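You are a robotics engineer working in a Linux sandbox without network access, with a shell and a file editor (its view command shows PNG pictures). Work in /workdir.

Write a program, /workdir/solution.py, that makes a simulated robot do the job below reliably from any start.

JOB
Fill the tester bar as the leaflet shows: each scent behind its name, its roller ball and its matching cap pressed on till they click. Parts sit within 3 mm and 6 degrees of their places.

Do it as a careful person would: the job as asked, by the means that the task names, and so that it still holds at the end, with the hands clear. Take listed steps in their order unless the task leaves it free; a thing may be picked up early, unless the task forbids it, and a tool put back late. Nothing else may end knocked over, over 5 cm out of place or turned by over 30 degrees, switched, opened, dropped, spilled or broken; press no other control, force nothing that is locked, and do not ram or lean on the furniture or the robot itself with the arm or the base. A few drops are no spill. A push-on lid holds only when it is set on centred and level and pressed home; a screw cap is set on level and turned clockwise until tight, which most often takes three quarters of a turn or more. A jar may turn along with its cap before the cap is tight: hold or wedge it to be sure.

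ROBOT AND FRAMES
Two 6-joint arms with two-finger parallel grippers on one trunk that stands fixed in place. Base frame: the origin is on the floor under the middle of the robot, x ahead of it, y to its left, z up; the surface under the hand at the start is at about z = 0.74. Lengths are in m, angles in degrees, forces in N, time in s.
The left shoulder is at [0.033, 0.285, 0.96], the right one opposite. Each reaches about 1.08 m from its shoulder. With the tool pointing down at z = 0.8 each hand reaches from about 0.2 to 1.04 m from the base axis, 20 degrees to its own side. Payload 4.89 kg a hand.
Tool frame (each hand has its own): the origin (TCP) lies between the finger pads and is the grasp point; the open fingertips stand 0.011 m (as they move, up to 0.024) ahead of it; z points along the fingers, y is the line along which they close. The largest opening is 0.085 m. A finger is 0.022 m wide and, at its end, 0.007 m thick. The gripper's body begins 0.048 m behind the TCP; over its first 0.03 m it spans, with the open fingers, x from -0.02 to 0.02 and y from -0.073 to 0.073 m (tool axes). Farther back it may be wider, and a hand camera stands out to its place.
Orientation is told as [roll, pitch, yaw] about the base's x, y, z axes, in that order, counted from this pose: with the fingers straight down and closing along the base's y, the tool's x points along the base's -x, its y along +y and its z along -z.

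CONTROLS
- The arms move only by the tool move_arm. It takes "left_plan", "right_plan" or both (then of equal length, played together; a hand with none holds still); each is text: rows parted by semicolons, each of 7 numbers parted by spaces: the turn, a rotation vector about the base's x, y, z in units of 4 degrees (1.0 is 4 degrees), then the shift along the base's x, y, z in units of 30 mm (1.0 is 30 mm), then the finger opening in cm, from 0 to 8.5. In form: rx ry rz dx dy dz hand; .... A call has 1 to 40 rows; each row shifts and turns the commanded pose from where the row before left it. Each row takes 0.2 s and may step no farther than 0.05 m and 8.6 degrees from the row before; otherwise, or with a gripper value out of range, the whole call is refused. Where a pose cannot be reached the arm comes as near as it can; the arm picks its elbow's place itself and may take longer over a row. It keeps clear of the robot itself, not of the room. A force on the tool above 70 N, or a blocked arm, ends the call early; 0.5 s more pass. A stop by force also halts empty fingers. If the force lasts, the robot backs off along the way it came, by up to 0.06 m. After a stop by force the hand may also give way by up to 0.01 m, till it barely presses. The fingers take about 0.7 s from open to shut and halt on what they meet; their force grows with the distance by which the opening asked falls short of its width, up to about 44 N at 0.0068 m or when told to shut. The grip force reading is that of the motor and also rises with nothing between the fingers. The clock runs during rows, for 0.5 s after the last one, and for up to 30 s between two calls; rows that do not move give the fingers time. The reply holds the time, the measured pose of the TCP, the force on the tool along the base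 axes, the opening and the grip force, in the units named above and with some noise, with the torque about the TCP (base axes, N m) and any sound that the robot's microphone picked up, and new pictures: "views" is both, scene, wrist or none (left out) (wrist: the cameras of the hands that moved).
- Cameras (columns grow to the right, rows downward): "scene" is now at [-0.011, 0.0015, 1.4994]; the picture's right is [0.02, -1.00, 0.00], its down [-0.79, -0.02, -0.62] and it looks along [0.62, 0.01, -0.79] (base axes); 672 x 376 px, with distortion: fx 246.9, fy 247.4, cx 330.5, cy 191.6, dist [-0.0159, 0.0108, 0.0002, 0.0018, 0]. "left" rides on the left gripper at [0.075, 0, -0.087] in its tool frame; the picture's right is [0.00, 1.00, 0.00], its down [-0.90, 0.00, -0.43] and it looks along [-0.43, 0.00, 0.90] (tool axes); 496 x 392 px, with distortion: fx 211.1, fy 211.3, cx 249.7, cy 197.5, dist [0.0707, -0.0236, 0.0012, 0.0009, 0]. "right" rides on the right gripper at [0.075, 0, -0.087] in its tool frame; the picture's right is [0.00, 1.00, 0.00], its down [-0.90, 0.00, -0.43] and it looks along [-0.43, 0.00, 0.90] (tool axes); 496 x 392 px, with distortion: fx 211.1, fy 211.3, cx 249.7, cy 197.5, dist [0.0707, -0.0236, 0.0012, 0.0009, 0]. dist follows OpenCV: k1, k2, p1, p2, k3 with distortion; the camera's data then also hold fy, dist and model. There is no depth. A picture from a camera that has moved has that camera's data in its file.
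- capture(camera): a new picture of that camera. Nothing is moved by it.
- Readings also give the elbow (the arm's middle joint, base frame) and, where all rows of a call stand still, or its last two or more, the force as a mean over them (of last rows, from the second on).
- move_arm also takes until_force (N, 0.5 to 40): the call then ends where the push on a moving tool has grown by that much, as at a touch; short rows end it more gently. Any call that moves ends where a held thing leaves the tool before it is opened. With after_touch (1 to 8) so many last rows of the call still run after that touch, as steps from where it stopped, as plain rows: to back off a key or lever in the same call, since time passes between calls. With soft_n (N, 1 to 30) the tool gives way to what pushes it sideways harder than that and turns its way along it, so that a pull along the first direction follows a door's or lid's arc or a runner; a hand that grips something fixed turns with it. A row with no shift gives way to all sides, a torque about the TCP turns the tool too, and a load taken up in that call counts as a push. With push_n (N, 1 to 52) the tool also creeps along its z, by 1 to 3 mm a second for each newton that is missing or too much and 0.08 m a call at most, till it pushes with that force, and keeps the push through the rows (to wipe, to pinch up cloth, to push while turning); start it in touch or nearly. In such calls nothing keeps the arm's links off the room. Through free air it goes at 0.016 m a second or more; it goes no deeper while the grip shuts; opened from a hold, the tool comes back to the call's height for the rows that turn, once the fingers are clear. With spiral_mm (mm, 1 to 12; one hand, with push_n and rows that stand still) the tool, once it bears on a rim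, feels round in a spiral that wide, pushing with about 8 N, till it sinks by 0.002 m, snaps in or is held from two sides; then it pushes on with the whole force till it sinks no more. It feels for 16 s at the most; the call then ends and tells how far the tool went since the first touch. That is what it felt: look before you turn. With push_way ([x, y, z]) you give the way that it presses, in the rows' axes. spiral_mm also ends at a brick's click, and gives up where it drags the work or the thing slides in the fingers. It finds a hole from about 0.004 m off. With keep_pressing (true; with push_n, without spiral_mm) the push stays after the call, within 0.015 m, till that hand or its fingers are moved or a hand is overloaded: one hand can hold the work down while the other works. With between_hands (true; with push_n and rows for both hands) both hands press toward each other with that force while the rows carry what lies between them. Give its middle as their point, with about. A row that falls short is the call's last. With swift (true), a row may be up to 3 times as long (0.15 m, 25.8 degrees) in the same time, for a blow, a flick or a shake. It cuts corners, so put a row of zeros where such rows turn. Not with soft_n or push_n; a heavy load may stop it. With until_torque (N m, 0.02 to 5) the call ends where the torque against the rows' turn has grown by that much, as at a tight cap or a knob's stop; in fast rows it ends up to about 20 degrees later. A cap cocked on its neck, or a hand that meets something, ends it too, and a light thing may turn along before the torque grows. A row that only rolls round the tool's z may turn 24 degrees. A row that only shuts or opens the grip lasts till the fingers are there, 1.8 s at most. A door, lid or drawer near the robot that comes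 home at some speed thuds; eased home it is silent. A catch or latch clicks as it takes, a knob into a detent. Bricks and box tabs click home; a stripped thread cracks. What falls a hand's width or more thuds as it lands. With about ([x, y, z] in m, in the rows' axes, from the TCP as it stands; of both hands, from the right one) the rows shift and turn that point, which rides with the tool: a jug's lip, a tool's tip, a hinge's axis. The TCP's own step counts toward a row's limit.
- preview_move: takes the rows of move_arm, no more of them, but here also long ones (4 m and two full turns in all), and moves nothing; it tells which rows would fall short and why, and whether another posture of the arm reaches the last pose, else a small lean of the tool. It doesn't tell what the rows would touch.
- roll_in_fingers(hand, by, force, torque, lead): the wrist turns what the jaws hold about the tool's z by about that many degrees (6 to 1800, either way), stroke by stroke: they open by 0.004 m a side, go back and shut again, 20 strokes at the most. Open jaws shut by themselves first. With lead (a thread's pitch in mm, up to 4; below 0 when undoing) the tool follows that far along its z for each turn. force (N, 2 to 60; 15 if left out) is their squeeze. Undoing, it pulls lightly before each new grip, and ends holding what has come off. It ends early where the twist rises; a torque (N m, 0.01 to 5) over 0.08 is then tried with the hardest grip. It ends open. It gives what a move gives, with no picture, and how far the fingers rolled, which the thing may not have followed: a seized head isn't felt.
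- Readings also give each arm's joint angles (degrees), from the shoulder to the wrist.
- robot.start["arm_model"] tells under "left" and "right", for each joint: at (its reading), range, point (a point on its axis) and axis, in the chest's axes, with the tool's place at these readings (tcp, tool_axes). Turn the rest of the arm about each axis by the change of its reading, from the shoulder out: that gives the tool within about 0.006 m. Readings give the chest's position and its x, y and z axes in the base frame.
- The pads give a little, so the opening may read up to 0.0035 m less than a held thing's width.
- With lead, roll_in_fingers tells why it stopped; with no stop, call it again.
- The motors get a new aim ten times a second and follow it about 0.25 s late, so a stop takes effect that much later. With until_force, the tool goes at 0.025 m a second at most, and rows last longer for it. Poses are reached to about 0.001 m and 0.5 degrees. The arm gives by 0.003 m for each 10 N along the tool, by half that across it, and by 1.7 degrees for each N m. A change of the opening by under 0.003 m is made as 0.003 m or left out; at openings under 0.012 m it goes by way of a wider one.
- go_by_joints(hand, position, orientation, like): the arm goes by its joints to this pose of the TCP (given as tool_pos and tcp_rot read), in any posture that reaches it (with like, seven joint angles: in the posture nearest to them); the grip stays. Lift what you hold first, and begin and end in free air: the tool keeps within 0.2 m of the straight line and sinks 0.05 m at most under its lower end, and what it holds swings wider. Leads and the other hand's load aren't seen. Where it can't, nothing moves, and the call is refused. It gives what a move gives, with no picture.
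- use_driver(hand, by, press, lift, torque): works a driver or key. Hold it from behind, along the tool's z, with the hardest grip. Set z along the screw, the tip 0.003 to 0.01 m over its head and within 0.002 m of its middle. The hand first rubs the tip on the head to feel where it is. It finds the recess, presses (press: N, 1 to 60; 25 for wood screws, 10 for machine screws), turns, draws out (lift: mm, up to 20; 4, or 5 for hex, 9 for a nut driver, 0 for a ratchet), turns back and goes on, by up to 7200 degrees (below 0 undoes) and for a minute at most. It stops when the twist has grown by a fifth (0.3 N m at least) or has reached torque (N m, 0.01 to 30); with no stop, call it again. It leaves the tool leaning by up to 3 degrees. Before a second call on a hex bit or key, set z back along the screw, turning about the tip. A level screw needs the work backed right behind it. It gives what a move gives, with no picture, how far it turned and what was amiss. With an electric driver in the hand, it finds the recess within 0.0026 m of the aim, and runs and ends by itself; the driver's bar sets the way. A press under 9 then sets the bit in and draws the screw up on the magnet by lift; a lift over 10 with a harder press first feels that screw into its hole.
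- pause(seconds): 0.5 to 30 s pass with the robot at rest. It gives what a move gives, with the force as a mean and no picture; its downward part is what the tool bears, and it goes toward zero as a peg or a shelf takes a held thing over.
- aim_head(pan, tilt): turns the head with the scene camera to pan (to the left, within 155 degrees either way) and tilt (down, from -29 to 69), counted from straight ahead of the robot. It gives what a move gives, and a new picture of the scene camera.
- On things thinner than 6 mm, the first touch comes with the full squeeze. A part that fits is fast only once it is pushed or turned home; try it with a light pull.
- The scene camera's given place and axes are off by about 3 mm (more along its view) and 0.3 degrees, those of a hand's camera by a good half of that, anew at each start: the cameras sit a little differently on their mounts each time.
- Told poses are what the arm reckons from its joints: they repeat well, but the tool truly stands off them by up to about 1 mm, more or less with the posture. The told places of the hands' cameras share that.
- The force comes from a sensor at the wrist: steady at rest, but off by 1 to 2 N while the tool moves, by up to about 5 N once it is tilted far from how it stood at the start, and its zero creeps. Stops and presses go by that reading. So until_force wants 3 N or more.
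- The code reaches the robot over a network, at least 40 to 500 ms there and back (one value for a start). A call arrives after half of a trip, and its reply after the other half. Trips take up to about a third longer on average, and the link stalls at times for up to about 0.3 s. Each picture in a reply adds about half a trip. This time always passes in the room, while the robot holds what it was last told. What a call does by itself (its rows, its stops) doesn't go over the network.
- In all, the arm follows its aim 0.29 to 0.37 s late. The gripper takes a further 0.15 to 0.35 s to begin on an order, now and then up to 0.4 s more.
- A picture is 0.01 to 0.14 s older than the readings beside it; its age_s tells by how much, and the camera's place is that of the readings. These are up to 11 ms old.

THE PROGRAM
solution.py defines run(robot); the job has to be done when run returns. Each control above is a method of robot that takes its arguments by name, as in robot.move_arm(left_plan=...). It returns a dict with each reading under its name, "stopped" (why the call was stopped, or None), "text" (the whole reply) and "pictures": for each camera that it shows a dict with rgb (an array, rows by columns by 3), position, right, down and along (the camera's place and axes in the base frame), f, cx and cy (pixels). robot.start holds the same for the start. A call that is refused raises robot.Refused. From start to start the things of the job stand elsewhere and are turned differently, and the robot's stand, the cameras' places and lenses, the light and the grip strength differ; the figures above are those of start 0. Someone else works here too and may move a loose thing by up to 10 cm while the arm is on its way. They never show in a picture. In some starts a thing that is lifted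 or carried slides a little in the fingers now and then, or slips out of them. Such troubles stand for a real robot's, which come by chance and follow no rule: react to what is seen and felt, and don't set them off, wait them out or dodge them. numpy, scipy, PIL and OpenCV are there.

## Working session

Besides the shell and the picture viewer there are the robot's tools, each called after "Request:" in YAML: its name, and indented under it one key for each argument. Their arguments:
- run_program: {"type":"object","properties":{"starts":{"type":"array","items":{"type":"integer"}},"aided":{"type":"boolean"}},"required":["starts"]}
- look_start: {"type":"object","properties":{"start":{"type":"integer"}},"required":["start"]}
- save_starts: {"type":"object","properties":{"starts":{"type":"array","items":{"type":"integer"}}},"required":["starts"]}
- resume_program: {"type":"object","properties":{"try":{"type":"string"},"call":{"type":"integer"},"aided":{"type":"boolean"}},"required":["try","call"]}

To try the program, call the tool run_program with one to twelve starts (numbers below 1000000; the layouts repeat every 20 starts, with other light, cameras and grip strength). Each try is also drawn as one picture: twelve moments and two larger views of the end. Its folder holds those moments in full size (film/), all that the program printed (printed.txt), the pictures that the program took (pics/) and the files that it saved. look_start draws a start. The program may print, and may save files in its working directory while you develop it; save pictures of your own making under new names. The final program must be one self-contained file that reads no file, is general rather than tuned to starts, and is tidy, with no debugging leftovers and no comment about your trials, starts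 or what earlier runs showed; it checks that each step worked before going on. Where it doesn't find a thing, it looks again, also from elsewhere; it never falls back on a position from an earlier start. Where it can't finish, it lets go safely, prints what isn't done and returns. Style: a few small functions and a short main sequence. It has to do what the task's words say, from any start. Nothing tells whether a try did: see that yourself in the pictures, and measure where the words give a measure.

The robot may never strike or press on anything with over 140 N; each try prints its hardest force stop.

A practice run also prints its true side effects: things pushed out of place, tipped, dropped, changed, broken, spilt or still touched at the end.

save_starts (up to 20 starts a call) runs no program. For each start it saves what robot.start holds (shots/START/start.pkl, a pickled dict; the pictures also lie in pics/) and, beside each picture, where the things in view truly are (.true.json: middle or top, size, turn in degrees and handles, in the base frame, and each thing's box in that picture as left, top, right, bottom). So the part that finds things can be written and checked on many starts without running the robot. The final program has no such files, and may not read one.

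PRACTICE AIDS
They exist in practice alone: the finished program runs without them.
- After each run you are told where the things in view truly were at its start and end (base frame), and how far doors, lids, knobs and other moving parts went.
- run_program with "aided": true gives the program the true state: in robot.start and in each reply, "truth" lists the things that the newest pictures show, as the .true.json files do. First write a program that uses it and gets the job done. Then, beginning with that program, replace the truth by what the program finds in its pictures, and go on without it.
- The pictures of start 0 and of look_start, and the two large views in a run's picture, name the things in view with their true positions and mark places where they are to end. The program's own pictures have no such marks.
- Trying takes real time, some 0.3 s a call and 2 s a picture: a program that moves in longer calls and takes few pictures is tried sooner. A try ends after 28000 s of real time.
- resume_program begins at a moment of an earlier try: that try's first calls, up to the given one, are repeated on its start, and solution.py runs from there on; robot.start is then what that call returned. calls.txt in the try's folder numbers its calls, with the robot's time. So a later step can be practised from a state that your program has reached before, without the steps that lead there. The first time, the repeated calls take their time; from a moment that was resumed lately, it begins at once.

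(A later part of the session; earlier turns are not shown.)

```bash
cd /workdir/dev; cat p3.py p4.py
```

```text
# ---------------------------------------------------------------- the arms

WIDE = 0.085
TIPS = 0.023                # how far the fingertips stand ahead of the TCP
TRAVEL = TABLE + 0.215      # the height of the TCP at which a hand and its load clear the table's things
DOWN = np.diag([-1.0, 1.0, -1.0])
STILL = np.zeros(3)


class Setback(Exception):
    """A step that did not work out."""


def tool(at, yaw=0, pitch=0, roll=0):
    pose = frame(at)
    pose[:3, :3] = Rotation.from_euler("xyz", (roll, pitch, yaw), degrees=True).as_matrix() @ DOWN
    return pose


def angles(pose):
    """The roll, pitch and yaw of a pose of the tool."""
    return Rotation.from_matrix(pose[:3, :3] @ DOWN).as_euler("xyz", degrees=True)


def raised(pose, z=TRAVEL):
    return shifted(pose, UP * max(0, z - pose[2, 3]))


def clearance(points, pose, opening):
    """How far the hand keeps from the nearest few of these points; below zero it meets them."""
    points = points[points[:, 2] > carried(pose, [(-0.011, 0, TIPS), (0.011, 0, TIPS)])[:, 2].min() + 0.002]
    x, y, z = carried(inv(pose), points).T
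    boxes = [(-0.011, 0.011, opening / 2 + 0.007, TIPS), (-0.011, 0.011, opening / 2 + 0.013, 0.016),
             (-0.02, 0.02, opening / 2 + 0.03, -0.018), (-0.02, 0.02, opening / 2 + 0.042, -0.03),
             (-0.02, 0.02, 0.066, -0.05), (-0.056, 0.1, 0.045, -0.081)]
    beyond = np.array([(np.maximum(low - x, x - high), abs(y) - side, z - end) for low, high, side, end in boxes])
    gaps = (norm(np.maximum(beyond, 0), axis=1) + np.minimum(beyond.max(1), 0)).min(0)
    return np.partition(np.r_[gaps, 1, 1, 1], 2)[2]


class Arm:
    def __init__(self, robot, side):
        self.robot, self.side, self.sign = robot, side, 1 if side == "left" else -1
        self.mount, self.opening, self.clicks = np.eye(4), WIDE, 0
        self.source = None  # the pose at which the hand took what it holds
        self.read(robot.start)

    def read(self, reply):
        self.pose = tool(reply[f"{self.side}_tool_pos"], *reply[f"{self.side}_tcp_rot"][::-1])
        self.width = reply[f"{self.side}_gripper_width"]
        self.push = reply[f"{self.side}_ft_force"][2]
        self.clicks += "snap" in str(reply.get("heard"))

    def look(self):
        return View(self.robot.capture(camera=self.side)["pictures"][self.side], self.mount)

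    def look_from(self, pose):
        """A view from this pose, with the empty fingers wide open."""
        self.move(raised(self.pose))
        self.opening = WIDE
        self.travel(pose)
        if self.width < WIDE - 0.005:
            self.grip(WIDE)
        return self.look()

    def reaches(self, pose):
        """Whether the arm is neither stretched, folded nor wound up at this pose, and clear of the robot."""
        wrist, yaw = carried(pose, (0, 0, -0.242)), self.sign * angles(pose)[2]
        ahead, aside = wrist[0], self.sign * wrist[1]
        wrist = wrist - (0.06, 0.42 * self.sign, 0.96)
        out = np.sqrt(max(wrist[:2] @ wrist[:2] - 0.133 ** 2, 0))
        lean = np.arctan2(pose[:2, 2] @ unit(wrist[:2]), -pose[2, 2])
        span = np.hypot(out - 0.1 * np.cos(lean), wrist[2] - 0.1 * np.sin(lean))
        return (0.25 < span < 0.805 and (-170 if aside < 0.4 else -130) < yaw < 121
                and ahead > (0.2 if abs(aside) < 0.14 else 0.34) and aside > -0.33)

    def play(self, rows, **options):
        """Run rows of (turn, shift), and tell whether they ended at a touch that was asked for."""
        for first in range(0, len(rows), 40):
            plan = ";".join(" ".join(f"{value:.4f}" for value in (*turn / 4, *shift / 0.03, self.opening * 100))
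                            for turn, shift in rows[first:first + 40])
            reply = self.robot.move_arm(**{f"{self.side}_plan": plan}, views="none", **options)
            self.read(reply)
            if reply["stopped"] and "as much as was asked" not in reply["stopped"]:
                raise Setback(reply["stopped"])
            if reply["stopped"]:
                return True
        return False

    def move(self, goal):
        for tolerance in (1, 2, 3):
            start, end, shift = angles(self.pose), angles(goal), goal[:3, 3] - self.pose[:3, 3]
            if norm(shift) < 0.001 * tolerance and abs(end - start).max() < 0.5 * tolerance:
                return
            count = int(max(norm(shift) / 0.04, abs(end - start).sum() / 8)) + 1
            way = Rotation.from_euler("xyz", np.linspace(start, end, count + 1), degrees=True)
            self.play([(turn, shift / count) for turn in (way[1:] * way[:-1].inv()).as_rotvec(degrees=True)])
        if norm(goal[:3, 3] - self.pose[:3, 3]) > 0.005:
            raise Setback(f"the {self.side} arm falls short")

    def travel(self, goal, z=TRAVEL):
        """Go up, across and down."""
        for pose in (raised(self.pose, z), raised(goal, z), goal):
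            self.move(pose)

    def settle(self, goal, point):
        """Bring a point that rides with the tool closely over where the goal pose has it."""
        self.move(goal)
        for _ in range(3):
            miss = carried(goal, point) - carried(self.pose, point)
            if norm(miss[:2]) > 0.0005:
                self.play([(STILL, 0.7 * miss)])

    def lower(self, depth, force, step=0.002):
        """Go straight down till the tool bears with that force, and tell whether it does."""
        count = int(abs(depth) / step) + 1
        return self.play([(STILL, -UP * depth / count)] * count, until_force=force)

    def grip(self, opening):
        self.opening, self.source = opening, None
        self.play([(STILL, STILL)])

    def let_go(self):
        self.grip(max(self.width + 0.013, 0.026))

    def holds(self):
        return self.source is not None and self.width > 0.001

    def park(self):
        self.travel(tool((0.45, 0.5 * self.sign, 1.05)))


# ---------------------------------------------------------------- the bench

BAR_SHELL = lattice(np.linspace(-0.048, 0.048, 17), np.linspace(-0.162, 0.162, 55), [0])


class Bench:
    """The robot, and what it knows of the bar, the parts and the other things on the table."""

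    def __init__(self, robot):
        self.robot, self.parts = robot, list_parts()
        self.arms = [Arm(robot, "left"), Arm(robot, "right")]
        self.bar, self.clutter, self.busy, self.surveys = None, None, None, 0
        self.misses = []    # the kinds and places of the tries that failed

    def use(self, arm):
        """Park the other arm, so that this one has the table."""
        if self.busy is not arm:
            self.arms[arm is self.arms[0]].park()
            self.busy = arm
        return arm

    def find_bar(self):
        """Spot the bar with the head's camera, or else with a hand's."""
        self.bar = spot_bar(View(self.robot.start["pictures"]["scene"]))
        for x, y in itertools.product((0.55, 0.7, 0.4), (0, -0.15, 0.15)):
            if self.bar is None:
                arm = self.use(self.arms[y <= 0])
                self.bar = spot_bar(arm.look_from(tool((x, y, TABLE + 0.28))))
        if self.bar is None:
            raise Setback("the bar is not to be seen")

    def calibrate(self, arm):
        """Find how a hand's camera sits on its mount, by looking at the bar's names from several sides."""
        self.use(arm)
        for _ in range(3):
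            views = []
            for yaw, offset in ((0, (0, 0, 0.216)), (0, (0.01, 0, 0.126)),
                                (70, (-0.02, 0.02, 0.126)), (-70, (-0.02, -0.02, 0.126))):
                arm.travel(tool(self.bar[:3, 3] + offset, yaw), TABLE + 0.16)
                views.append(arm.look())
            rough = spot_bar(views[0])
            if rough is not None:
                self.bar, share, mount = fit(views, LABELS, rough, (10, 10, 0.3, 0, 0, 3),
                                             (3, 3, 3, 0.3, 0.3, 0.3), (6, 4, 3, 2, 2))
                if share > 0.8:
                    arm.mount = arm.mount @ mount
                    return
        raise Setback("the names on the bar are not to be made out")

    def sight_bar(self, views):
        """Correct the bar's frame by these views, and tell whether they show it."""
        for rough in itertools.chain([self.bar], map(spot_bar, views)):
            if rough is not None:
                pose, share, _ = fit(views, LABELS, rough, (5, 5, 0.1, 0, 0, 2), reaches=(5, 3, 2, 2))
                if share > 0.7:
                    self.bar = pose
                    for part in self.parts:
                        if part.done:
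                            part.pose = pose @ frame(part.seat)
                    return True
        return False

    def scan(self):
        """Pairs of pictures from all over the table, taken from other places each time."""
        views, nudge = [], 0.04 * np.array([np.sin(2.4 * self.surveys), np.sin(1.5 * self.surveys)])
        self.surveys += 1
        rows = [(-0.20, -0.06, 0.08, 0.22), (0.22, 0.08, -0.06, -0.20)]
        stations = [self.bar[:2, 3] + nudge + (dx, dy) for i, dy in enumerate((0.30, 0.12, -0.06, -0.26))
                    for dx in rows[i % 2]]
        for arm in sorted(self.arms, key=lambda arm: arm is not self.busy):
            for x, y in stations:
                if (y > 0) == (arm.sign > 0):
                    poses = [[tool((x + dx + step, y + step, TABLE + 0.26)) for step in (-0.014, 0.014)]
                             for dx in (0, -0.03, 0.03, -0.06, 0.06, -0.09, -0.12)]
                    for pose in next((pair for pair in poses if all(map(arm.reaches, pair))), []):
                        views.append(self.use(arm).look_from(pose))
        return views

    def survey(self):
        """Find the bar, the parts that are still to do, and what else stands on the table."""
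        views = self.scan()
        near = sorted(views, key=lambda view: norm(view.pose[:2, 3] - self.bar[:2, 3] + (0.1, 0)))
        if not self.sight_bar(near[:4]):
            raise Setback("the bar is not to be seen")
        self.locate(views)
        cloud, known = relief(views), np.vstack([carried(self.bar, BAR_SHELL)] + self.shells())
        self.clutter = on_edges(views, cloud[cKDTree(known).query(cloud)[0] > 0.013])

    def loose(self, spot):
        """Whether a spot lies around the bar, where its parts are laid out."""
        x, y, _ = abs(carried(inv(self.bar), spot))
        return (x > 0.048 or y > 0.162) and x < 0.42 and y < 0.55 and spot[0] > 0.27

    def locate(self, views):
        """Give each part that is still to do the free place that looks most like it."""
        todo, offers = [part for part in self.parts if not part.done], []
        for part in todo:
            part.pose = spot_card(views) if part.kind is CARD else None
            for view in views if part.pose is not None else ():
                view.hide(carried(part.pose, CARD.shell))
        for kind, colour in {(part.kind, part.colour) for part in todo if part.kind is not CARD}:
            for score, pose in (spot_rollers(views, self.loose) if kind is ROLLER
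                                else spot_coloured(views, kind, colour, self.loose)):
                middle = middle_of(kind, pose)
                misses = sum(missed is kind and norm(middle - place) < 0.01 for missed, place in self.misses)
                offers.append((score - 0.3 * norm(middle - self.bar[:3, 3]) - 0.15 * misses, kind, colour, pose))
        for _, kind, colour, pose in sorted(offers, key=lambda offer: (offer[1] is ROLLER, -offer[0])):
            takers = [part for part in todo if (part.kind, part.colour) == (kind, colour) and part.pose is None]
            if takers and all(norm((shell - middle_of(kind, pose))[:, :2], axis=1).min() > 0.006
                              for shell in self.shells()):
                takers[0].pose = pose

    def shells(self, but=()):
        return [carried(part.pose, part.kind.shell) for part in self.parts
                if part.pose is not None and part not in but]

    def obstacles(self, part):
        """The things that a hand has to keep clear of while it handles this part, each as points."""
        stack = [part, part.below, part.below and part.below.below]
        return [self.clutter, carried(self.bar, BAR_SHELL)] + self.shells(stack)

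    def free_spot(self, part):
        """A place on the table before the bar, with room to both sides, that a leaning hand can reach."""
        spots = lattice(np.arange(0.38, 0.55, 0.01), np.arange(-0.2, 0.21, 0.01), [0])[:, :2]
        spots = spots[(abs(spots[:, 1]) < 0.095) | (spots[:, 0] > 0.485)]
        room = cKDTree(np.vstack(self.obstacles(part))[:, :2] * (1, 0.5)).query(spots * (1, 0.5))[0]
        return np.r_[spots[np.argmax(np.minimum(room, 0.11) - 0.1 * abs(spots[:, 1]))], TABLE]


# ---------------------------------------------------------------- grips

@dataclass
class Grip:
    pose: np.ndarray        # of the tool, in the part's frame
    width: float

    @property
    def opening(self):
        return max(self.width + 0.013, 0.026)


def grip_on(part, yaw, lean, pivot, width=None):
    """The grip with the hand at this yaw and lean, and the pads bearing round the pivot."""
    sin, cos = abs(np.sin(np.radians(lean))), np.cos(np.radians(lean))
    depth = min(0.008, part.kind.radius - 0.002) if part.lying else 0.008
    inset = min(0.011, depth / (2 * sin)) if part.lying and lean else 0.011
    on_pad = np.sign(lean) * (inset - 0.011), 0, TIPS - (depth - inset * sin) / cos
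    return Grip(inv(part.pose) @ tool(pivot, yaw, lean) @ inv(frame(on_pad)), width or 2 * part.kind.radius)


def grips_on(part):
    kind = part.kind
    if not part.lying:
        crosswise = heading(part.pose[:3, 0]) + np.array([-90, 90])
        yaws = crosswise if kind is CARD or part.faint else range(-165, 166, 15)
        return [grip_on(part, yaw, lean, part.hold) for yaw in yaws for lean in (0, -12, 12, -24, 24)]
    along = heading(part.pose[:3, 2])
    by_sides = [grip_on(part, along + turn, lean, part.middle) for turn in (0, 180) for lean in (0, -15, 15, -30, 30)]
    by_ends = [grip_on(part, along + turn, 0, part.middle, kind.height) for turn in (90, 270)]
    return by_sides + by_ends if kind in (CAP, ROLLER) else by_sides


def spins(pose):
    return [shifted(pose, STILL, UP * turn) for turn in range(0, 360, 15)]


def travel_height(part):
    return TRAVEL + 0.04 * (part.kind is CARD)


def plan(bench, part, grips, goals):
    """The arm, grip and goal with which the hand keeps clearest, most upright and least turned."""
    def near(pose):
        groups = [points[norm(points[:, :2] - pose[:2, 3], axis=1) < 0.22] for points in bench.obstacles(part)]
        return [points for points in groups if len(points)]

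    def cost(arm, pose, opening, groups):
        if not (arm.reaches(pose) and arm.reaches(raised(pose, travel_height(part)))):
            return np.inf
        _, pitch, yaw = angles(pose)
        gaps = np.array([clearance(points, pose, opening) for points in groups])
        crowding = np.exp(-gaps / 0.005).sum() if all(gaps > -0.005) else np.inf
        return 5 * crowding + abs(pitch) / 30 + abs(yaw) / 400 + 0.1 * (arm is not bench.busy)

    here, there = near(part.pose), near(goals[0])
    picks = [(cost(arm, part.pose @ grip.pose, grip.opening, here), arm, grip) for arm in bench.arms for grip in grips]
    best, least = None, np.inf
    for first, arm, grip in sorted(picks, key=lambda pick: pick[0]):
        for goal in goals if first < least else ():
            total = first + cost(arm, goal @ grip.pose, grip.opening, there)
            if total < least:
                best, least = (arm, grip, goal), total
    if best is None:
        raise Setback("no hand can get at it")
    return best


# ---------------------------------------------------------------- handling

RETRIES = [STILL] + [radius * np.array([np.cos(a), np.sin(a), 0])
                     for radius in (0.001, 0.002) for a in np.radians((0, 180, 60, 240, 120, 300))]


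def side_view(arm, part, above):
    """A view of a part from across the way that the hand will come to it."""
    sides = [above @ frame(turn=UP * turn) @ frame((back, 0, 0)) for back in (0.06, 0) for turn in (90, -90)]
    if part.kind is CARD:
        sides = [pose for pose in sides if pose[:3, 0] @ part.pose[:3, 0] < 0]
    sides = [] if part.lying else [pose for pose in sides if arm.reaches(pose)]
    return arm.look_from(min(sides[:2], key=lambda pose: abs(angles(pose)[2]), default=above))


def pick(arm, part, grip):
    """Look at a part from two sides, take hold of it, and return its frame in the tool's."""
    views = [] if part.faint else [side_view(arm, part, raised(part.pose @ grip.pose))]
    if views and not refit(views, part):
        raise Setback("it is not where it was")
    arm.opening = grip.opening
    arm.travel(shifted(part.pose @ grip.pose, UP * 0.055))
    if views and not refit(views + [arm.look()], part):
        raise Setback("it is not where it was")
    target = part.pose @ grip.pose
    arm.move(shifted(target, UP * 0.045))
    if arm.lower(arm.pose[2, 3] - target[2, 3], 8, 0.004):
        raise Setback("the fingers met something")
    held = inv(grip.pose)
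    held[[0, 2], 3] = carried(inv(arm.pose), part.pose[:3, 3])[[0, 2]]
    arm.grip(0)
    if abs(arm.width - grip.width) > 0.002:
        arm.grip(max(grip.opening, arm.width + 0.006))
        raise Setback("the fingers did not get it")
    arm.source = arm.pose
    return held


def carry(arm, part, pose):
    """Bring the held part over a pose of the tool."""
    width = arm.width
    arm.travel(raised(pose, travel_height(part)), travel_height(part))
    if abs(arm.width - width) > 0.002:
        raise Setback("it slipped from the fingers")


def look_at_seat(bench, arm, part):
    """Bring the held part over its seat, keeping it upright, and see where the bar now stands."""
    over = tool(np.r_[carried(bench.bar, part.seat)[:2], BAR_TOP], 0, angles(arm.pose)[1]) @ frame(-UP * 0.18)
    for shift in ((0, 0, 0), (-0.06, 0, 0), (-0.06, 0.08, 0), (-0.06, -0.08, 0), (0.05, 0, 0.04)):
        station = raised(shifted(over, shift), travel_height(part))
        if arm.reaches(station):
            carry(arm, part, station)
            if bench.sight_bar([arm.look()]):
                return
    raise Setback("the bar is not to be seen")


def insert(arm, part, held, goal):
    """Lower the held part into a seat, feeling round if it catches."""
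    kind = part.kind
    carry(arm, part, goal @ inv(held))
    for offset in RETRIES:
        arm.settle(shifted(goal, offset + UP * (kind.entry + 0.008)) @ inv(held), held[:3, 3])
        if not arm.lower(kind.entry + 0.018, 12):
            raise Setback("it met no seat")
        if (arm.pose @ held)[2, 3] < goal[2, 3] + kind.short:
            return
        arm.move(shifted(arm.pose, UP * 0.008))
    raise Setback("it did not go in")


def set_down(arm, pose):
    """Lower what the hand holds till it bears on something near this pose of the tool, and let go."""
    arm.travel(shifted(pose, UP * 0.03), TRAVEL + 0.04)
    arm.lower(0.04, 5)
    arm.let_go()


def press(arm, part, clicks):
    """Press on a part's top with the shut fingers till it clicks."""
    top = carried(part.pose, UP * part.kind.height)
    arm.move(shifted(arm.pose, UP * (top[2] + TIPS + 0.02 - arm.pose[2, 3])))
    arm.move(tool(top + UP * (TIPS + 0.015), angles(arm.pose)[2]))
    arm.grip(0)
    unloaded = arm.push
    arm.lower(0.025, 10)
    for _ in range(10):
        if arm.clicks > clicks:
            return
        if arm.push - unloaded < 50:
            arm.play([(STILL, -UP * 0.0015)] * 2)
    raise Setback("it did not click")


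def shift_part(bench, part, grips, goals):
    """Move a part to one of these frames on the table."""
    arm, grip, goal = plan(bench, part, grips, goals)
    set_down(arm, goal @ inv(pick(bench.use(arm), part, grip)))
    part.pose = goal


def stand_up(bench, part):
    """Lay a lying part in the open, see which end is its top, and stand it on its foot."""
    spot = bench.free_spot(part)
    shift_part(bench, part, grips_on(part), [resting(part.kind, spot, toward) for toward in (90, -90)])
    back, rise = (0.075, 0.13) if part.kind is CAP else (0, 0.085)
    views = [bench.busy.look_from(tool(part.middle - back * toward + UP * rise, heading(toward)))
             for toward in (part.pose[:3, 2], -part.pose[:3, 2])]
    if not refit(views, part):
        raise Setback("it rolled away")
    part.pose = right_way_round(views, part)
    shift_part(bench, part, [grip_on(part, heading(part.pose[:3, 2]), 50, part.hold)], spins(frame(spot)))


def fit_in(bench, part):
    """Take a standing part and put it in its seat."""
    seat = bench.bar @ frame(part.seat)
    arm, grip, goal = plan(bench, part, grips_on(part), [seat] if part.kind is CARD else spins(seat))
    goal = inv(bench.bar) @ goal
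    held = pick(bench.use(arm), part, grip)
    look_at_seat(bench, arm, part)
    clicks, goal = arm.clicks, bench.bar @ goal
    insert(arm, part, held, goal)
    arm.grip(grip.opening)
    part.pose = goal
    if part.kind.clicks and arm.clicks == clicks:
        press(arm, part, clicks)
    part.done = True


def withdraw(arm):
    """Put back whatever the hand holds, or else set it down where it is, and go up."""
    with suppress(Setback):
        if arm.holds():
            set_down(arm, arm.source)
    with suppress(Setback):
        if arm.holds():
            arm.lower(arm.pose[2, 3] - TABLE, 5, 0.004)
            arm.let_go()
    arm.source = None
    arm.move(raised(arm.pose))


def next_part(parts):
    """The part to do next, in the leaflet's order."""
    ready = [part for part in parts if not part.done and part.tries < 6 and (not part.below or part.below.done)]
    return min(ready, key=lambda part: (KINDS.index(part.kind), part.tries, part.lying), default=None)


def fill(bench):
    stale = True
    while part := next_part(bench.parts):
        try:
            if stale or part.pose is None:
                bench.survey()
                stale, part = False, next_part(bench.parts)
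            if part.pose is None:
                raise Setback("it is not to be seen")
            if part.lying:
                stand_up(bench, part)
            fit_in(bench, part)
        except Setback as setback:
            print(f"{part.name}: {setback}")
            if part.pose is not None:
                bench.misses.append((part.kind, part.middle))
            part.tries, stale = part.tries + 1, True
            withdraw(bench.busy)


def inspect(bench):
    """Look at the filled bar, and strike out the parts that do not show in their seats."""
    arm = bench.busy
    views = [arm.look_from(tool(carried(bench.bar, (-0.06, y, TRAVEL - BAR_TOP)))) for y in (0.1, 0, -0.1)]
    bench.sight_bar(views)
    for part in bench.parts:
        if part.done and part.kind in (CAP, CUP, CARD):
            seat = part.pose
            seen = refit(sorted(views, key=lambda view: -abs(view.pose[1, 3] - seat[1, 3])), part)
            part.done = seen and norm((part.pose - seat)[:3, 3]) < (0.01 if part.kind is CARD else 0.004)


def run(robot):
    bench = Bench(robot)
    try:
        bench.find_bar()
        for arm in bench.arms:
            bench.calibrate(arm)
        fill(bench)
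        inspect(bench)
    except (Setback, robot.Refused) as setback:
        print(f"Stopped: {setback}")
    for arm in bench.arms:
        with suppress(Setback, robot.Refused):
            withdraw(arm)
            arm.park()
    undone = [part.name for part in bench.parts if not part.done]
    print("Not done: " + ", ".join(undone) if undone else "The tester bar is filled.")
```

```bash
cd /workdir/dev; cat p1.py p2.py
```

```text
"""Fill a scent tester bar: bottles, roller balls, caps, blotter cup and header card."""
import itertools
from contextlib import suppress
from dataclasses import dataclass

import cv2
import numpy as np
from numpy.linalg import inv, norm
from scipy.optimize import least_squares
from scipy.spatial import cKDTree
from scipy.spatial.transform import Rotation

TABLE = 0.74
BAR_TOP = TABLE + 0.034
TRAY_TOP = TABLE + 0.0145
# A colour is a hue and the spread allowed about it, in degrees; the scents run from left to right.
SCENTS = dict(peony=(324, 32), rose=(358, 30), fern=(120, 60), lilac=(264, 42), lagoon=(216, 42), honey=(47, 26))
TAN, CRIMSON, PALE = (26, 28), (354, 36), None
UP = np.array([0.0, 0.0, 1.0])


# ---------------------------------------------------------------- geometry

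def frame(at=(0, 0, 0), turn=(0, 0, 0)):
    """A 4x4 frame from a place and a rotation vector in degrees."""
    result = np.eye(4)
    result[:3, :3] = Rotation.from_rotvec(turn, degrees=True).as_matrix()
    result[:3, 3] = at
    return result


def shifted(pose, shift, turn=(0, 0, 0)):
    """The pose turned about its own origin and shifted, both in base axes."""
    result = frame(turn=turn) @ pose
    result[:3, 3] = pose[:3, 3] + shift
    return result


def carried(pose, points):
    return np.asarray(points) @ pose[:3, :3].T + pose[:3, 3]


def unit(vector):
    return vector / norm(vector)


def heading(vector):
    return np.degrees(np.arctan2(vector[1], vector[0]))


def rings(*circles, count=32):
    """Points on circles (radius, height) about the z axis."""
    angle = np.linspace(0, 2 * np.pi, count, endpoint=False)
    return np.array([(r * np.cos(a), r * np.sin(a), z) for r, z in circles for a in angle])


def lattice(xs, ys, zs):
    return np.array(list(itertools.product(xs, ys, zs)), float)


# ---------------------------------------------------------------- pictures

class View:
    """A white-balanced picture with its camera."""

    def __init__(self, picture, mount=np.eye(4)):
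        told = np.eye(4)
        told[:3] = np.transpose([picture[k] for k in ("right", "down", "along", "position")])
        self.pose = told @ mount
        self.lens = np.array([[picture["f"], 0, picture["cx"]],
                              [0, picture["fy"], picture["cy"]], [0, 0, 1]])
        self.dist = np.array(picture["dist"], float)
        rgb = np.float32(picture["rgb"])
        light = rgb.sum(2)
        self.rgb = rgb / np.median(rgb[light >= np.percentile(light, 70)], axis=0)
        dark = np.uint8(cv2.blur(self.rgb.max(2), (3, 3)) < 0.27)
        _, regions = cv2.connectedComponents(cv2.morphologyEx(dark, cv2.MORPH_OPEN, np.ones((5, 5))))
        hand = np.isin(regions, regions[-3]) & (regions > 0)
        self.clear = np.uint8(cv2.dilate(np.uint8(hand), np.ones((5, 5))) == 0)
        self.keys, self.masks = {}, {}

    def project(self, points, pose=None):
        pose = self.pose if pose is None else pose
        local = (points - pose[:3, 3]) @ pose[:3, :3]
        x, y = np.moveaxis(np.clip(local[..., :2] / np.maximum(local[..., 2:], 1e-3), -1.9, 1.9), -1, 0)
        k1, k2, p1, p2 = self.dist[:4]
        r = x * x + y * y
        gain = 1 + np.minimum(r, 3.5) * (k1 + k2 * np.minimum(r, 3.5))
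        bent = np.stack([x * gain + 2 * p1 * x * y + p2 * (r + 2 * x * x),
                         y * gain + 2 * p2 * x * y + p1 * (r + 2 * y * y)], -1)
        return bent * self.lens.diagonal()[:2] + self.lens[:2, 2]

    def at_height(self, pixels, z):
        """Where the rays through these pixels meet a level plane."""
        flat = cv2.undistortPoints(np.float64(pixels).reshape(-1, 1, 2), self.lens, self.dist)[:, 0]
        rays = np.c_[flat, np.ones(len(flat))] @ self.pose[:3, :3].T
        return self.pose[:3, 3] + rays * ((z - self.pose[2, 3]) / np.minimum(rays[:, 2:], -1e-3))

    def key(self, colour):
        """An image that is high where the picture has this colour; PALE means small light spots."""
        if colour not in self.keys and colour is PALE:
            filled = cv2.morphologyEx(self.rgb.mean(2), cv2.MORPH_CLOSE, np.ones((3, 3)))
            self.keys = {colour: cv2.morphologyEx(filled, cv2.MORPH_TOPHAT, np.ones((25, 25)))}
        elif colour not in self.keys:
            own = cv2.cvtColor(np.float32([[[colour[0], 1, 1]]]), cv2.COLOR_HSV2RGB)[0, 0]
            own = unit(own - own.mean())
            other = np.cross(own, unit(np.ones(3))) / np.tan(np.radians(colour[1]))
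            self.keys = {colour: self.rgb @ own - abs(self.rgb @ np.float32(other))}
        return self.keys[colour]

    def mask(self, colour):
        if colour not in self.masks:
            self.masks[colour] = cv2.blur(self.key(colour), (3, 3)) > 0.04 + 0.05 * self.rgb.mean(2)
        return self.masks[colour]

    def hide(self, body):
        """Leave what a convex body covers out of account."""
        cv2.fillConvexPoly(self.clear, cv2.convexHull(np.int32(self.project(body))), 0)

    def edges(self):
        return cv2.morphologyEx(cv2.GaussianBlur(self.rgb, (0, 0), 0.8), cv2.MORPH_GRADIENT, np.ones((3, 3))).max(2)

    def near(self, points):
        """The pixels of these points, and which of them are shown from near by."""
        pixels = self.project(points)
        return pixels, (sample(self.clear, pixels) > 0) & (norm(points - self.pose[:3, 3], axis=-1) < 0.48)

    def overlap(self, colour, coloured, whole):
        """How well a body's coloured part matches a patch, from 0 to 1; None if it is out of sight."""
        outlines = [self.project(points) for points in (coloured, whole)]
        pad = int(max(2, 0.2 * np.ptp(outlines[0], axis=0).min()))
        low, high = np.int32(outlines[1].min(0)) - pad, np.int32(outlines[1].max(0)) + pad + 2
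        if (low < 0).any() or (high > self.clear.shape[::-1]).any():
            return None
        inside, body = (cv2.fillConvexPoly(np.zeros((high - low)[::-1], np.uint8),
                                           cv2.convexHull(np.int32((pixels - low) * 16)), 1, shift=4)
                        for pixels in outlines)
        window = np.s_[low[1]:high[1], low[0]:high[0]]
        clear, patch = self.clear[window], self.mask(colour)[window]
        around = (cv2.dilate(body, np.ones((2 * pad + 1,) * 2)) - body) * clear
        if (inside * clear).sum() < 0.7 * inside.sum():
            return None
        return (inside * clear * patch).sum() / (inside * clear + around * patch).sum()

    def blobs(self, colour, z):
        """The middles of the patches of this colour, taken to lie at height z."""
        _, _, stats, middles = cv2.connectedComponentsWithStats(np.uint8(self.mask(colour)))
        middles = middles[1:][stats[1:, cv2.CC_STAT_AREA] >= 12]
        return self.at_height(middles, z) if len(middles) else np.zeros((0, 3))


def sample(image, pixels):
    """The image's values at these pixels; zero outside it."""
    rows = np.array_split(np.float32(pixels).reshape(1, -1, 2), pixels.size // 60000 + 1, axis=1)
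    values = np.hstack([cv2.remap(image, row, None, cv2.INTER_LINEAR) for row in rows])
    return values.reshape(pixels.shape[:-1] + image.shape[2:])


def find_edges(view, colour, points, reach):
    """Match the outline of a convex body to the picture: points, normals, edge places, weights."""
    pixels = view.project(points)
    hull = cv2.convexHull(np.float32(pixels), returnPoints=False).ravel()
    first, second = hull, np.roll(hull, -1)
    sides = pixels[second] - pixels[first]
    length = norm(sides, axis=1) + 1e-9
    along = np.linspace(0, length.sum(), int(np.clip(length.sum() / 1.5, 4, 150)), endpoint=False)
    side = np.searchsorted(np.cumsum(length), along)
    share = ((np.cumsum(length)[side] - along) / length[side])[:, None]
    rim = points[first[side]] * share + points[second[side]] * (1 - share)
    normal = sides[side, ::-1] * (1, -1) / length[side, None]
    steps = np.arange(-reach - 1, reach + 1.1, 0.5)
    probes = view.project(rim)[:, None] + normal[:, None] * steps[:, None]
    profile = sample(view.key(colour), probes)
    fall = profile[:, :-2] - profile[:, 2:]
    peak = np.argmax(fall[:, 1:-1] * np.exp(-0.5 * (steps[2:-2] / reach) ** 2), axis=1) + 1
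    mass = np.maximum(fall - 0.5 * fall[np.arange(len(peak)), peak, None], 0)
    mass *= abs(steps[1:-1] - steps[peak + 1, None]) <= 1.5
    offset = mass @ steps[1:-1] / (mass.sum(1) + 1e-9)
    weight = np.clip(fall[np.arange(len(peak)), peak] / 0.08, 0, 1) * sample(view.clear, probes).min(1)
    return rim, normal, (view.project(rim) * normal).sum(1) + offset, weight


def fit(views, bodies, pose, slack, mount_slack=None, reaches=(4, 3, 2, 2)):
    """Move a pose, by about its slack (mm, degrees), till its bodies' outlines meet the pictures' edges.

    With mount_slack the camera's place on its mount is fitted as well.
    Returns the pose, the share of the outline that met an edge, and the mount.
    """
    slack = np.r_[slack, np.zeros(6) if mount_slack is None else mount_slack, 0.5]
    free = slack > 0

    def unpack(values):
        full = np.zeros(13)
        full[free] = values * slack[free]
        return shifted(pose, full[:3] / 1000, full[3:6]), frame(full[6:9] / 1000, full[9:12])

    def misses(values):
        now, mount = unpack(values)
        blur = values[-1] * slack[-1]
        return np.concatenate([(view.project(carried(now, rim), view.pose @ mount) * normal).sum(1) - place + blur
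                               for view, rim, normal, place, _ in edges])

    values = np.zeros(free.sum())
    for reach in reaches:
        now, mount = unpack(values)
        edges = []
        for view in views:
            placed, view.pose = view.pose, view.pose @ mount
            found = [find_edges(view, colour, carried(now, points), reach) for colour, points in bodies]
            view.pose = placed
            rim, normal, place, weight = map(np.concatenate, zip(*found))
            edges.append((view, carried(inv(now), rim), normal, place, weight))
        weight = np.concatenate([edge[-1] for edge in edges])
        for _ in range(3):
            miss = misses(values)
            trust = weight / (1 + (miss / (0.3 * reach)) ** 2)
            slope = np.transpose([(misses(values + step) - miss) / 0.01 for step in 0.01 * np.eye(len(values))])
            values = values - np.linalg.solve((slope.T * trust) @ slope + np.eye(len(values)),
                                              slope.T @ (trust * miss) + values)
    now, mount = unpack(values)
    return now, (weight * (abs(misses(values)) < 1)).sum() / max((weight > 0).sum(), 20), mount


# ---------------------------------------------------------------- the bar
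# Its frame lies in the middle of its top: x toward the back, y to the left.

SOCKETS = {scent: np.array([-0.004, 0.132 - 0.044 * i, -0.024]) for i, scent in enumerate(SCENTS)}
LABELS = [(SCENTS[scent], lattice((-0.043, -0.021), socket[1] + np.array([-0.019, 0.019]), [0]))
          for scent, socket in SOCKETS.items()]


def spot_bar(view):
    """The rough frame of the bar from its row of coloured names, or None."""
    names = np.array([points.mean(0) for _, points in LABELS])
    blobs = [view.blobs(colour, BAR_TOP) for colour, _ in LABELS]
    best, best_score = None, 3.0
    for i, j in itertools.combinations(range(len(names)), 2):
        for a, b in itertools.product(blobs[i], blobs[j]):
            if abs(norm(a - b) / norm(names[i] - names[j]) - 1) < 0.1:
                pose = frame(turn=UP * (heading(a - b) - 90))
                pose[:3, 3] = (a + b) / 2 - carried(pose, (names[i] + names[j]) / 2)
                score = sum(np.exp(-(norm(found - name, axis=1).min() / 0.012) ** 2)
                            for found, name in zip(blobs, carried(pose, names)) if len(found))
                if score > best_score:
                    best, best_score = pose, score
    return best


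def stereo(a, b):
    """Points on the things that two neighbouring views both show."""
    base, focal = b.pose[:3, 3] - a.pose[:3, 3], 240.0
    ahead = unit(np.cross(base, np.cross((0.15, 0, -1), base)))
    u, v = np.mgrid[-300:300, -260:260].transpose(0, 2, 1) / focal
    rays = u[..., None] * unit(base) + v[..., None] * np.cross(ahead, unit(base)) + ahead
    maps = [view.project(view.pose[:3, 3] + rays) for view in (a, b)]
    images = [np.uint8(np.clip(sample(cv2.GaussianBlur(view.rgb, (0, 0), 0.7), pixels) * 170, 0, 255))
              for view, pixels in zip((a, b), maps)]
    matcher = cv2.StereoSGBM_create(16, 64, 5, P1=600, P2=2400, disp12MaxDiff=1, uniquenessRatio=15,
                                    speckleWindowSize=60, speckleRange=1, mode=cv2.STEREO_SGBM_MODE_HH)
    shift = matcher.compute(*images) / 16
    textured = abs(cv2.Sobel(images[0].mean(2), cv2.CV_64F, 1, 0)) > 24
    good = (shift > 17) & textured & (cv2.erode(sample(a.clear, maps[0]), np.ones((7, 7))) > 0)
    points = a.pose[:3, 3] + rays[good] * (focal * norm(base) / shift[good])[:, None]
    return thinned(points[points[:, 2] > TABLE + 0.009], 0.003)


def thinned(points, cell):
    return points[np.unique(np.round(points / cell), axis=0, return_index=True)[1]]


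def relief(views):
    """The points above the table on which at least two pairs of views agree."""
    clouds = [stereo(a, b) for a, b in zip(views[::2], views[1::2])]
    points = np.vstack(clouds)
    votes = sum(cKDTree(cloud).query(points, distance_upper_bound=0.005)[0] < 1 for cloud in clouds if len(cloud))
    return thinned(points[votes >= 2], 0.003)


def on_edges(views, points):
    """The points that lie on an edge in most of the near views that show them."""
    hits = seen = 0
    for view in views:
        pixels, shown = view.near(points)
        hits, seen = hits + shown * (sample(view.edges(), pixels) > 0.08), seen + shown
    return points[hits >= 0.75 * np.maximum(seen, 1)]


# ---------------------------------------------------------------- the parts
# A part's frame lies in the middle of its foot, with z toward its top.

@dataclass(eq=False)
class Kind:
    name: str
    radius: float
    height: float
    band: tuple             # the stretch of its height that shows its colour when it stands
    hold: float             # the height at which the pads take it
    entry: float            # the height over its seat at which it can first touch
    short: float            # how far short of its seat it may stop and still be in
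    likeness: float         # the least likeness that counts as seeing it
    flank: tuple = None     # the mean radius and the stretch that show its colour when it lies
    foot: float = TABLE
    clicks: bool = False

    def __post_init__(self):
        self.shell = rings(*itertools.product((0, self.radius), np.linspace(0, self.height, 8)), count=16)
        self.whole = rings((self.radius, 0), (self.radius, self.height))
        radius, *stretch = self.flank or (self.radius, *self.band)
        self.coloured = {False: rings(*((self.radius, z) for z in self.band)),
                         True: rings(*((radius, z) for z in stretch))}


BOTTLE = Kind("bottle", 0.0100, 0.066, (0.022, 0.050), 0.050, 0.024, 0.009, 0.50, flank=(0.0093, 0.003, 0.051))
ROLLER = Kind("roller ball", 0.0065, 0.023, (0.0085, 0.0175), 0.018, 0.008, 0.004, 0.40, flank=(0.0056, 0, 0.021),
              foot=TABLE + 0.006, clicks=True)
CAP = Kind("cap", 0.0108, 0.032, (0, 0.032), 0.024, 0.025, 0.005, 0.60, clicks=True)
CUP = Kind("blotter cup", 0.0168, 0.089, (0, 0.056), 0.040, 0.024, 0.009, 0.33)
CARD = Kind("header card", 0.0015, 0.130, (0.122, 0.130), 0.115, 0.024, 0.009, 0.45, foot=TABLE + 0.004)
# The points that tell the top of a lying part from its foot: a wider body, a light closed end, the blotters.
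BOTTLE.telltale = lattice([0], (-0.0091, 0.0091), (0.041, 0.042, 0.043))
ROLLER.telltale = lattice([0], (-0.0054, 0.0054), (0.015, 0.016, 0.017))
CAP.telltale = rings((0.002, CAP.height), (0.005, CAP.height), count=8)
CUP.telltale = lattice([0], np.linspace(-0.012, 0.012, 13), (0.072, 0.078, 0.084))
CARD.shell = lattice([0], np.linspace(-0.085, 0.085, 29), np.linspace(0, CARD.height, 22))
ARC = np.linspace(0, np.pi, 9)
SCALLOPS = [(CRIMSON, np.c_[np.full(9, -CARD.radius), y + 0.007 * np.cos(ARC), CARD.height - 0.008 * np.sin(ARC)])
            for y in (np.arange(12) - 5.5) * 0.17 / 12]
KINDS = [BOTTLE, ROLLER, CAP, CUP, CARD]


@dataclass(eq=False)
class Part:
    name: str
    kind: Kind
    colour: tuple
    seat: np.ndarray        # where its foot belongs, in the bar's frame
    below: "Part" = None    # the part that has to be in first
    pose: np.ndarray = None
    done: bool = False
    tries: int = 0

    @property
    def lying(self):
        return self.pose is not None and lies(self.pose)

    @property
    def faint(self):
        """A white roller ball hardly shows when it stands on the table, so it is taken where the hand stood it."""
        return self.kind is ROLLER and not self.lying and self.pose[2, 3] < TABLE + 0.002

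    @property
    def middle(self):
        return middle_of(self.kind, self.pose)

    @property
    def hold(self):
        return carried(self.pose, UP * self.kind.hold)


def list_parts():
    parts = []
    for scent, socket in SOCKETS.items():
        bottle = Part(f"{scent} bottle", BOTTLE, SCENTS[scent], socket)
        roller = Part(f"{scent} roller ball", ROLLER, PALE, socket + UP * 0.058, bottle)
        parts += [bottle, roller, Part(f"{scent} cap", CAP, SCENTS[scent], socket + UP * 0.056, roller)]
    return parts + [Part(CUP.name, CUP, TAN, np.array([0.0015, -0.1335, -0.024])),
                    Part(CARD.name, CARD, CRIMSON, np.array([0.0355, 0.022, -0.024]))]


def lies(pose):
    return bool(abs(pose[2, 2]) < 0.5)


def middle_of(kind, pose):
    """The middle of the coloured stretch of a part with this frame."""
    return carried(pose, kind.coloured[lies(pose)].mean(0))


def overlaps(views, kind, colour, pose):
    coloured = carried(pose, kind.coloured[lies(pose)])
    whole = coloured if lies(pose) else carried(pose, kind.whole)
    return np.array([view.overlap(colour, coloured, whole) for view in views], float)


def likeness(views, kind, colour, pose):
    """The overlap with the pictures in the better half of the views that show the place."""
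    seen = overlaps(views, kind, colour, pose)
    seen = np.sort(seen[seen >= 0])[::-1]
    count = max(1, min(2, len(views)), (len(seen) + 1) // 2)
    return seen[:count].sum() / count


def outlined(views, kind, colour, pose):
    """The share of such a part's outline that meets an edge in these views."""
    return fit(views, [(colour, kind.coloured[lies(pose)])], pose, (1, 1, 0.1, 0, 0, 1), reaches=(2,))[1]


def resting(kind, spot, toward=None):
    """The frame of a part that stands on a spot, or lies on it with its top toward a heading."""
    if toward is None:
        return frame(spot)
    pose = frame(turn=UP * toward) @ frame(turn=(0, 90, 0))
    return shifted(pose, spot + UP * kind.radius - middle_of(kind, pose))


def search(views, kind, colour, spots, lying, keep):
    """The frames on these spots that look most like such a part, as (likeness, frame)."""
    guesses = [resting(kind, spot, toward) for spot in spots for toward in ((0, 45, 90, 135) if lying else (None,))]
    scores = [likeness(views, kind, colour, pose) for pose in guesses]
    found = []
    for score, pose in sorted(zip(scores, guesses), key=lambda item: -item[0]):
        if len(found) == keep or score < 0.25:
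            break
        if all(norm(middle_of(kind, pose) - middle_of(kind, other)) > 0.015 for _, other in found):
            good = list(itertools.compress(views, overlaps(views, kind, colour, pose) > 0.5 * score))
            pose, _, _ = fit(good, [(colour, kind.coloured[lying])], pose, (5, 5, 0.5, 0, 0, 20 * lying))
            found.append((likeness(views, kind, colour, pose), pose))
    return [(score, pose) for score, pose in found if score > kind.likeness]


def spot_coloured(views, kind, colour, allowed):
    """Where a coloured part may stand or lie on the table, as (score, frame)."""
    for lying in (False, True):
        rise = kind.radius if lying else np.mean(kind.band)
        spots = thinned(np.vstack([view.blobs(colour, TABLE + rise) for view in views]), 0.006)
        for score, pose in search(views, kind, colour, filter(allowed, spots - UP * rise), lying, 4):
            best = [views[i] for i in np.argsort(-overlaps(views, kind, colour, pose))[:8]]
            if score > 0.6 or not lying:
                yield score + 0.5 * outlined(best, kind, colour, pose) - 0.08 * (lying and kind is not CAP), pose


def pale_spots(views, z):
    """Small white things at this height, as (how light, place), from the plan view that the pictures agree on."""
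    xs, ys = np.arange(0.26, 0.95, 0.0015), np.arange(-0.6, 0.55, 0.0015)
    grid = lattice(xs, ys, [z]).reshape(len(xs), len(ys), 3)
    layers = []
    for view in views:
        pixels, shown = view.near(grid)
        layers.append(np.ma.array(sample(2 * view.rgb.min(2) - view.rgb.max(2), pixels), mask=~shown))
    layers = np.ma.array(layers)
    plan = np.float32(np.ma.median(layers, axis=0).filled(0))
    plan = cv2.morphologyEx(plan, cv2.MORPH_CLOSE, np.ones((5, 5)))
    strokes = [cv2.line(np.zeros((21, 21), np.uint8), (10 - dx, 10 - dy), (10 + dx, 10 + dy), 1)
               for dx, dy in np.int32(np.round(rings((10, 0), count=24)[:12, :2]))]
    ground = np.max([cv2.morphologyEx(plan, cv2.MORPH_OPEN, stroke) for stroke in strokes], axis=0)
    light = cv2.GaussianBlur(plan - ground, (0, 0), 2)
    peaks = (light == cv2.dilate(light, np.ones((11, 11)))) & (light > 0.01) & (layers.count(0) >= 6)
    return sorted(zip(light[peaks], grid[peaks]), key=lambda peak: -peak[0])


def spot_rollers(views, allowed):
    """Where roller balls may stand in their tray, or lie on it or on the table, as (score, frame)."""
    for floor in (TRAY_TOP, TABLE):
        for light, spot in [peak for peak in pale_spots(views, floor + 0.008) if allowed(peak[1])][:30]:
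            near = [view for view in views if view.near(spot[None])[1].all()]
            found = search(near, ROLLER, PALE, [np.r_[spot[:2], floor]], True, 1)
            if floor == TRAY_TOP and not any(score > 0.66 for score, _ in found):
                found = search(near, ROLLER, PALE, [np.r_[spot[:2], ROLLER.foot]], False, 1)
            for score, pose in found:
                if (share := outlined(near, ROLLER, PALE, pose)) > 0.45:
                    yield score + share + 2 * light, pose


def spot_card(views):
    """The rough frame of the header card, with x toward its back, from its crimson top edge; or None."""
    xs, ys, height = np.arange(0.25, 1.05, 0.002), np.arange(-0.55, 0.55, 0.002), CARD.height - 0.003
    grid = lattice(xs, ys, [CARD.foot + height]).reshape(len(xs), len(ys), 3)
    votes = np.minimum(sum(sample(np.float32(view.mask(CRIMSON)), view.project(grid)) for view in views) / 4, 1)
    patch = np.moveaxis(np.mgrid[-55:56, -55:56, :1][..., 0], 0, -1) * 0.002
    best, best_score = None, 0.35
    for turn in range(-70, 71, 2):
        across, along, _ = np.moveaxis(abs(carried(frame(turn=-UP * turn), patch)), -1, 0)
        line, beyond = (across < 0.003) & (along < 0.085), (across < 0.003) & (abs(along - 0.095) < 0.01)
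        beside = (abs(across - 0.012) < 0.003) & (along < 0.085)
        score = cv2.filter2D(votes, -1, (np.float32(line) - beyond - 0.35 * beside) / line.sum())
        if score.max() > best_score:
            best, best_score = frame(grid.reshape(-1, 3)[score.argmax()] - UP * height, UP * turn), score.max()
    return best


def refit(views, part):
    """Correct a part's frame by these views, and tell whether they show it there."""
    kind = part.kind
    if kind is CARD:
        views = [view for view in views if carried(inv(part.pose), view.pose[:3, 3])[0] < -0.05]
        if not views:
            return False
        part.pose, score, _ = fit(views, SCALLOPS, part.pose, (3, 3, 0.3, 0, 0, 2))
    else:
        slack = (4, 4, 2 if kind is BOTTLE and not part.lying else 0.1, 0, 0, 15 * part.lying)
        bodies = [(part.colour, kind.coloured[part.lying])]
        part.pose, _, _ = fit(views, bodies, part.pose, slack, reaches=(6, 4, 3, 2, 2))
        score = likeness(views[-1:], kind, part.colour, part.pose)
    return score > kind.likeness


def top_shows(view, part, pose):
    """How strongly a view shows the telltale of a lying part's top where this frame has it."""
    probes = view.project(carried(pose, part.kind.telltale))
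    if part.kind is CAP:
        facing = carried(inv(pose), view.pose[:3, 3])[2] > 0
        return facing * np.median(sample(view.rgb.mean(2), probes))
    return sample(view.edges() if part.kind is CUP else view.key(part.colour), probes).mean()


def right_way_round(views, part):
    """A lying part's frame, or that frame end for end, whichever these views bear out."""
    poses = part.pose, part.pose @ frame(2 * part.kind.coloured[True].mean(0), (180, 0, 0))
    return max(poses, key=lambda pose: sum(top_shows(view, part, pose) for view in views))
```

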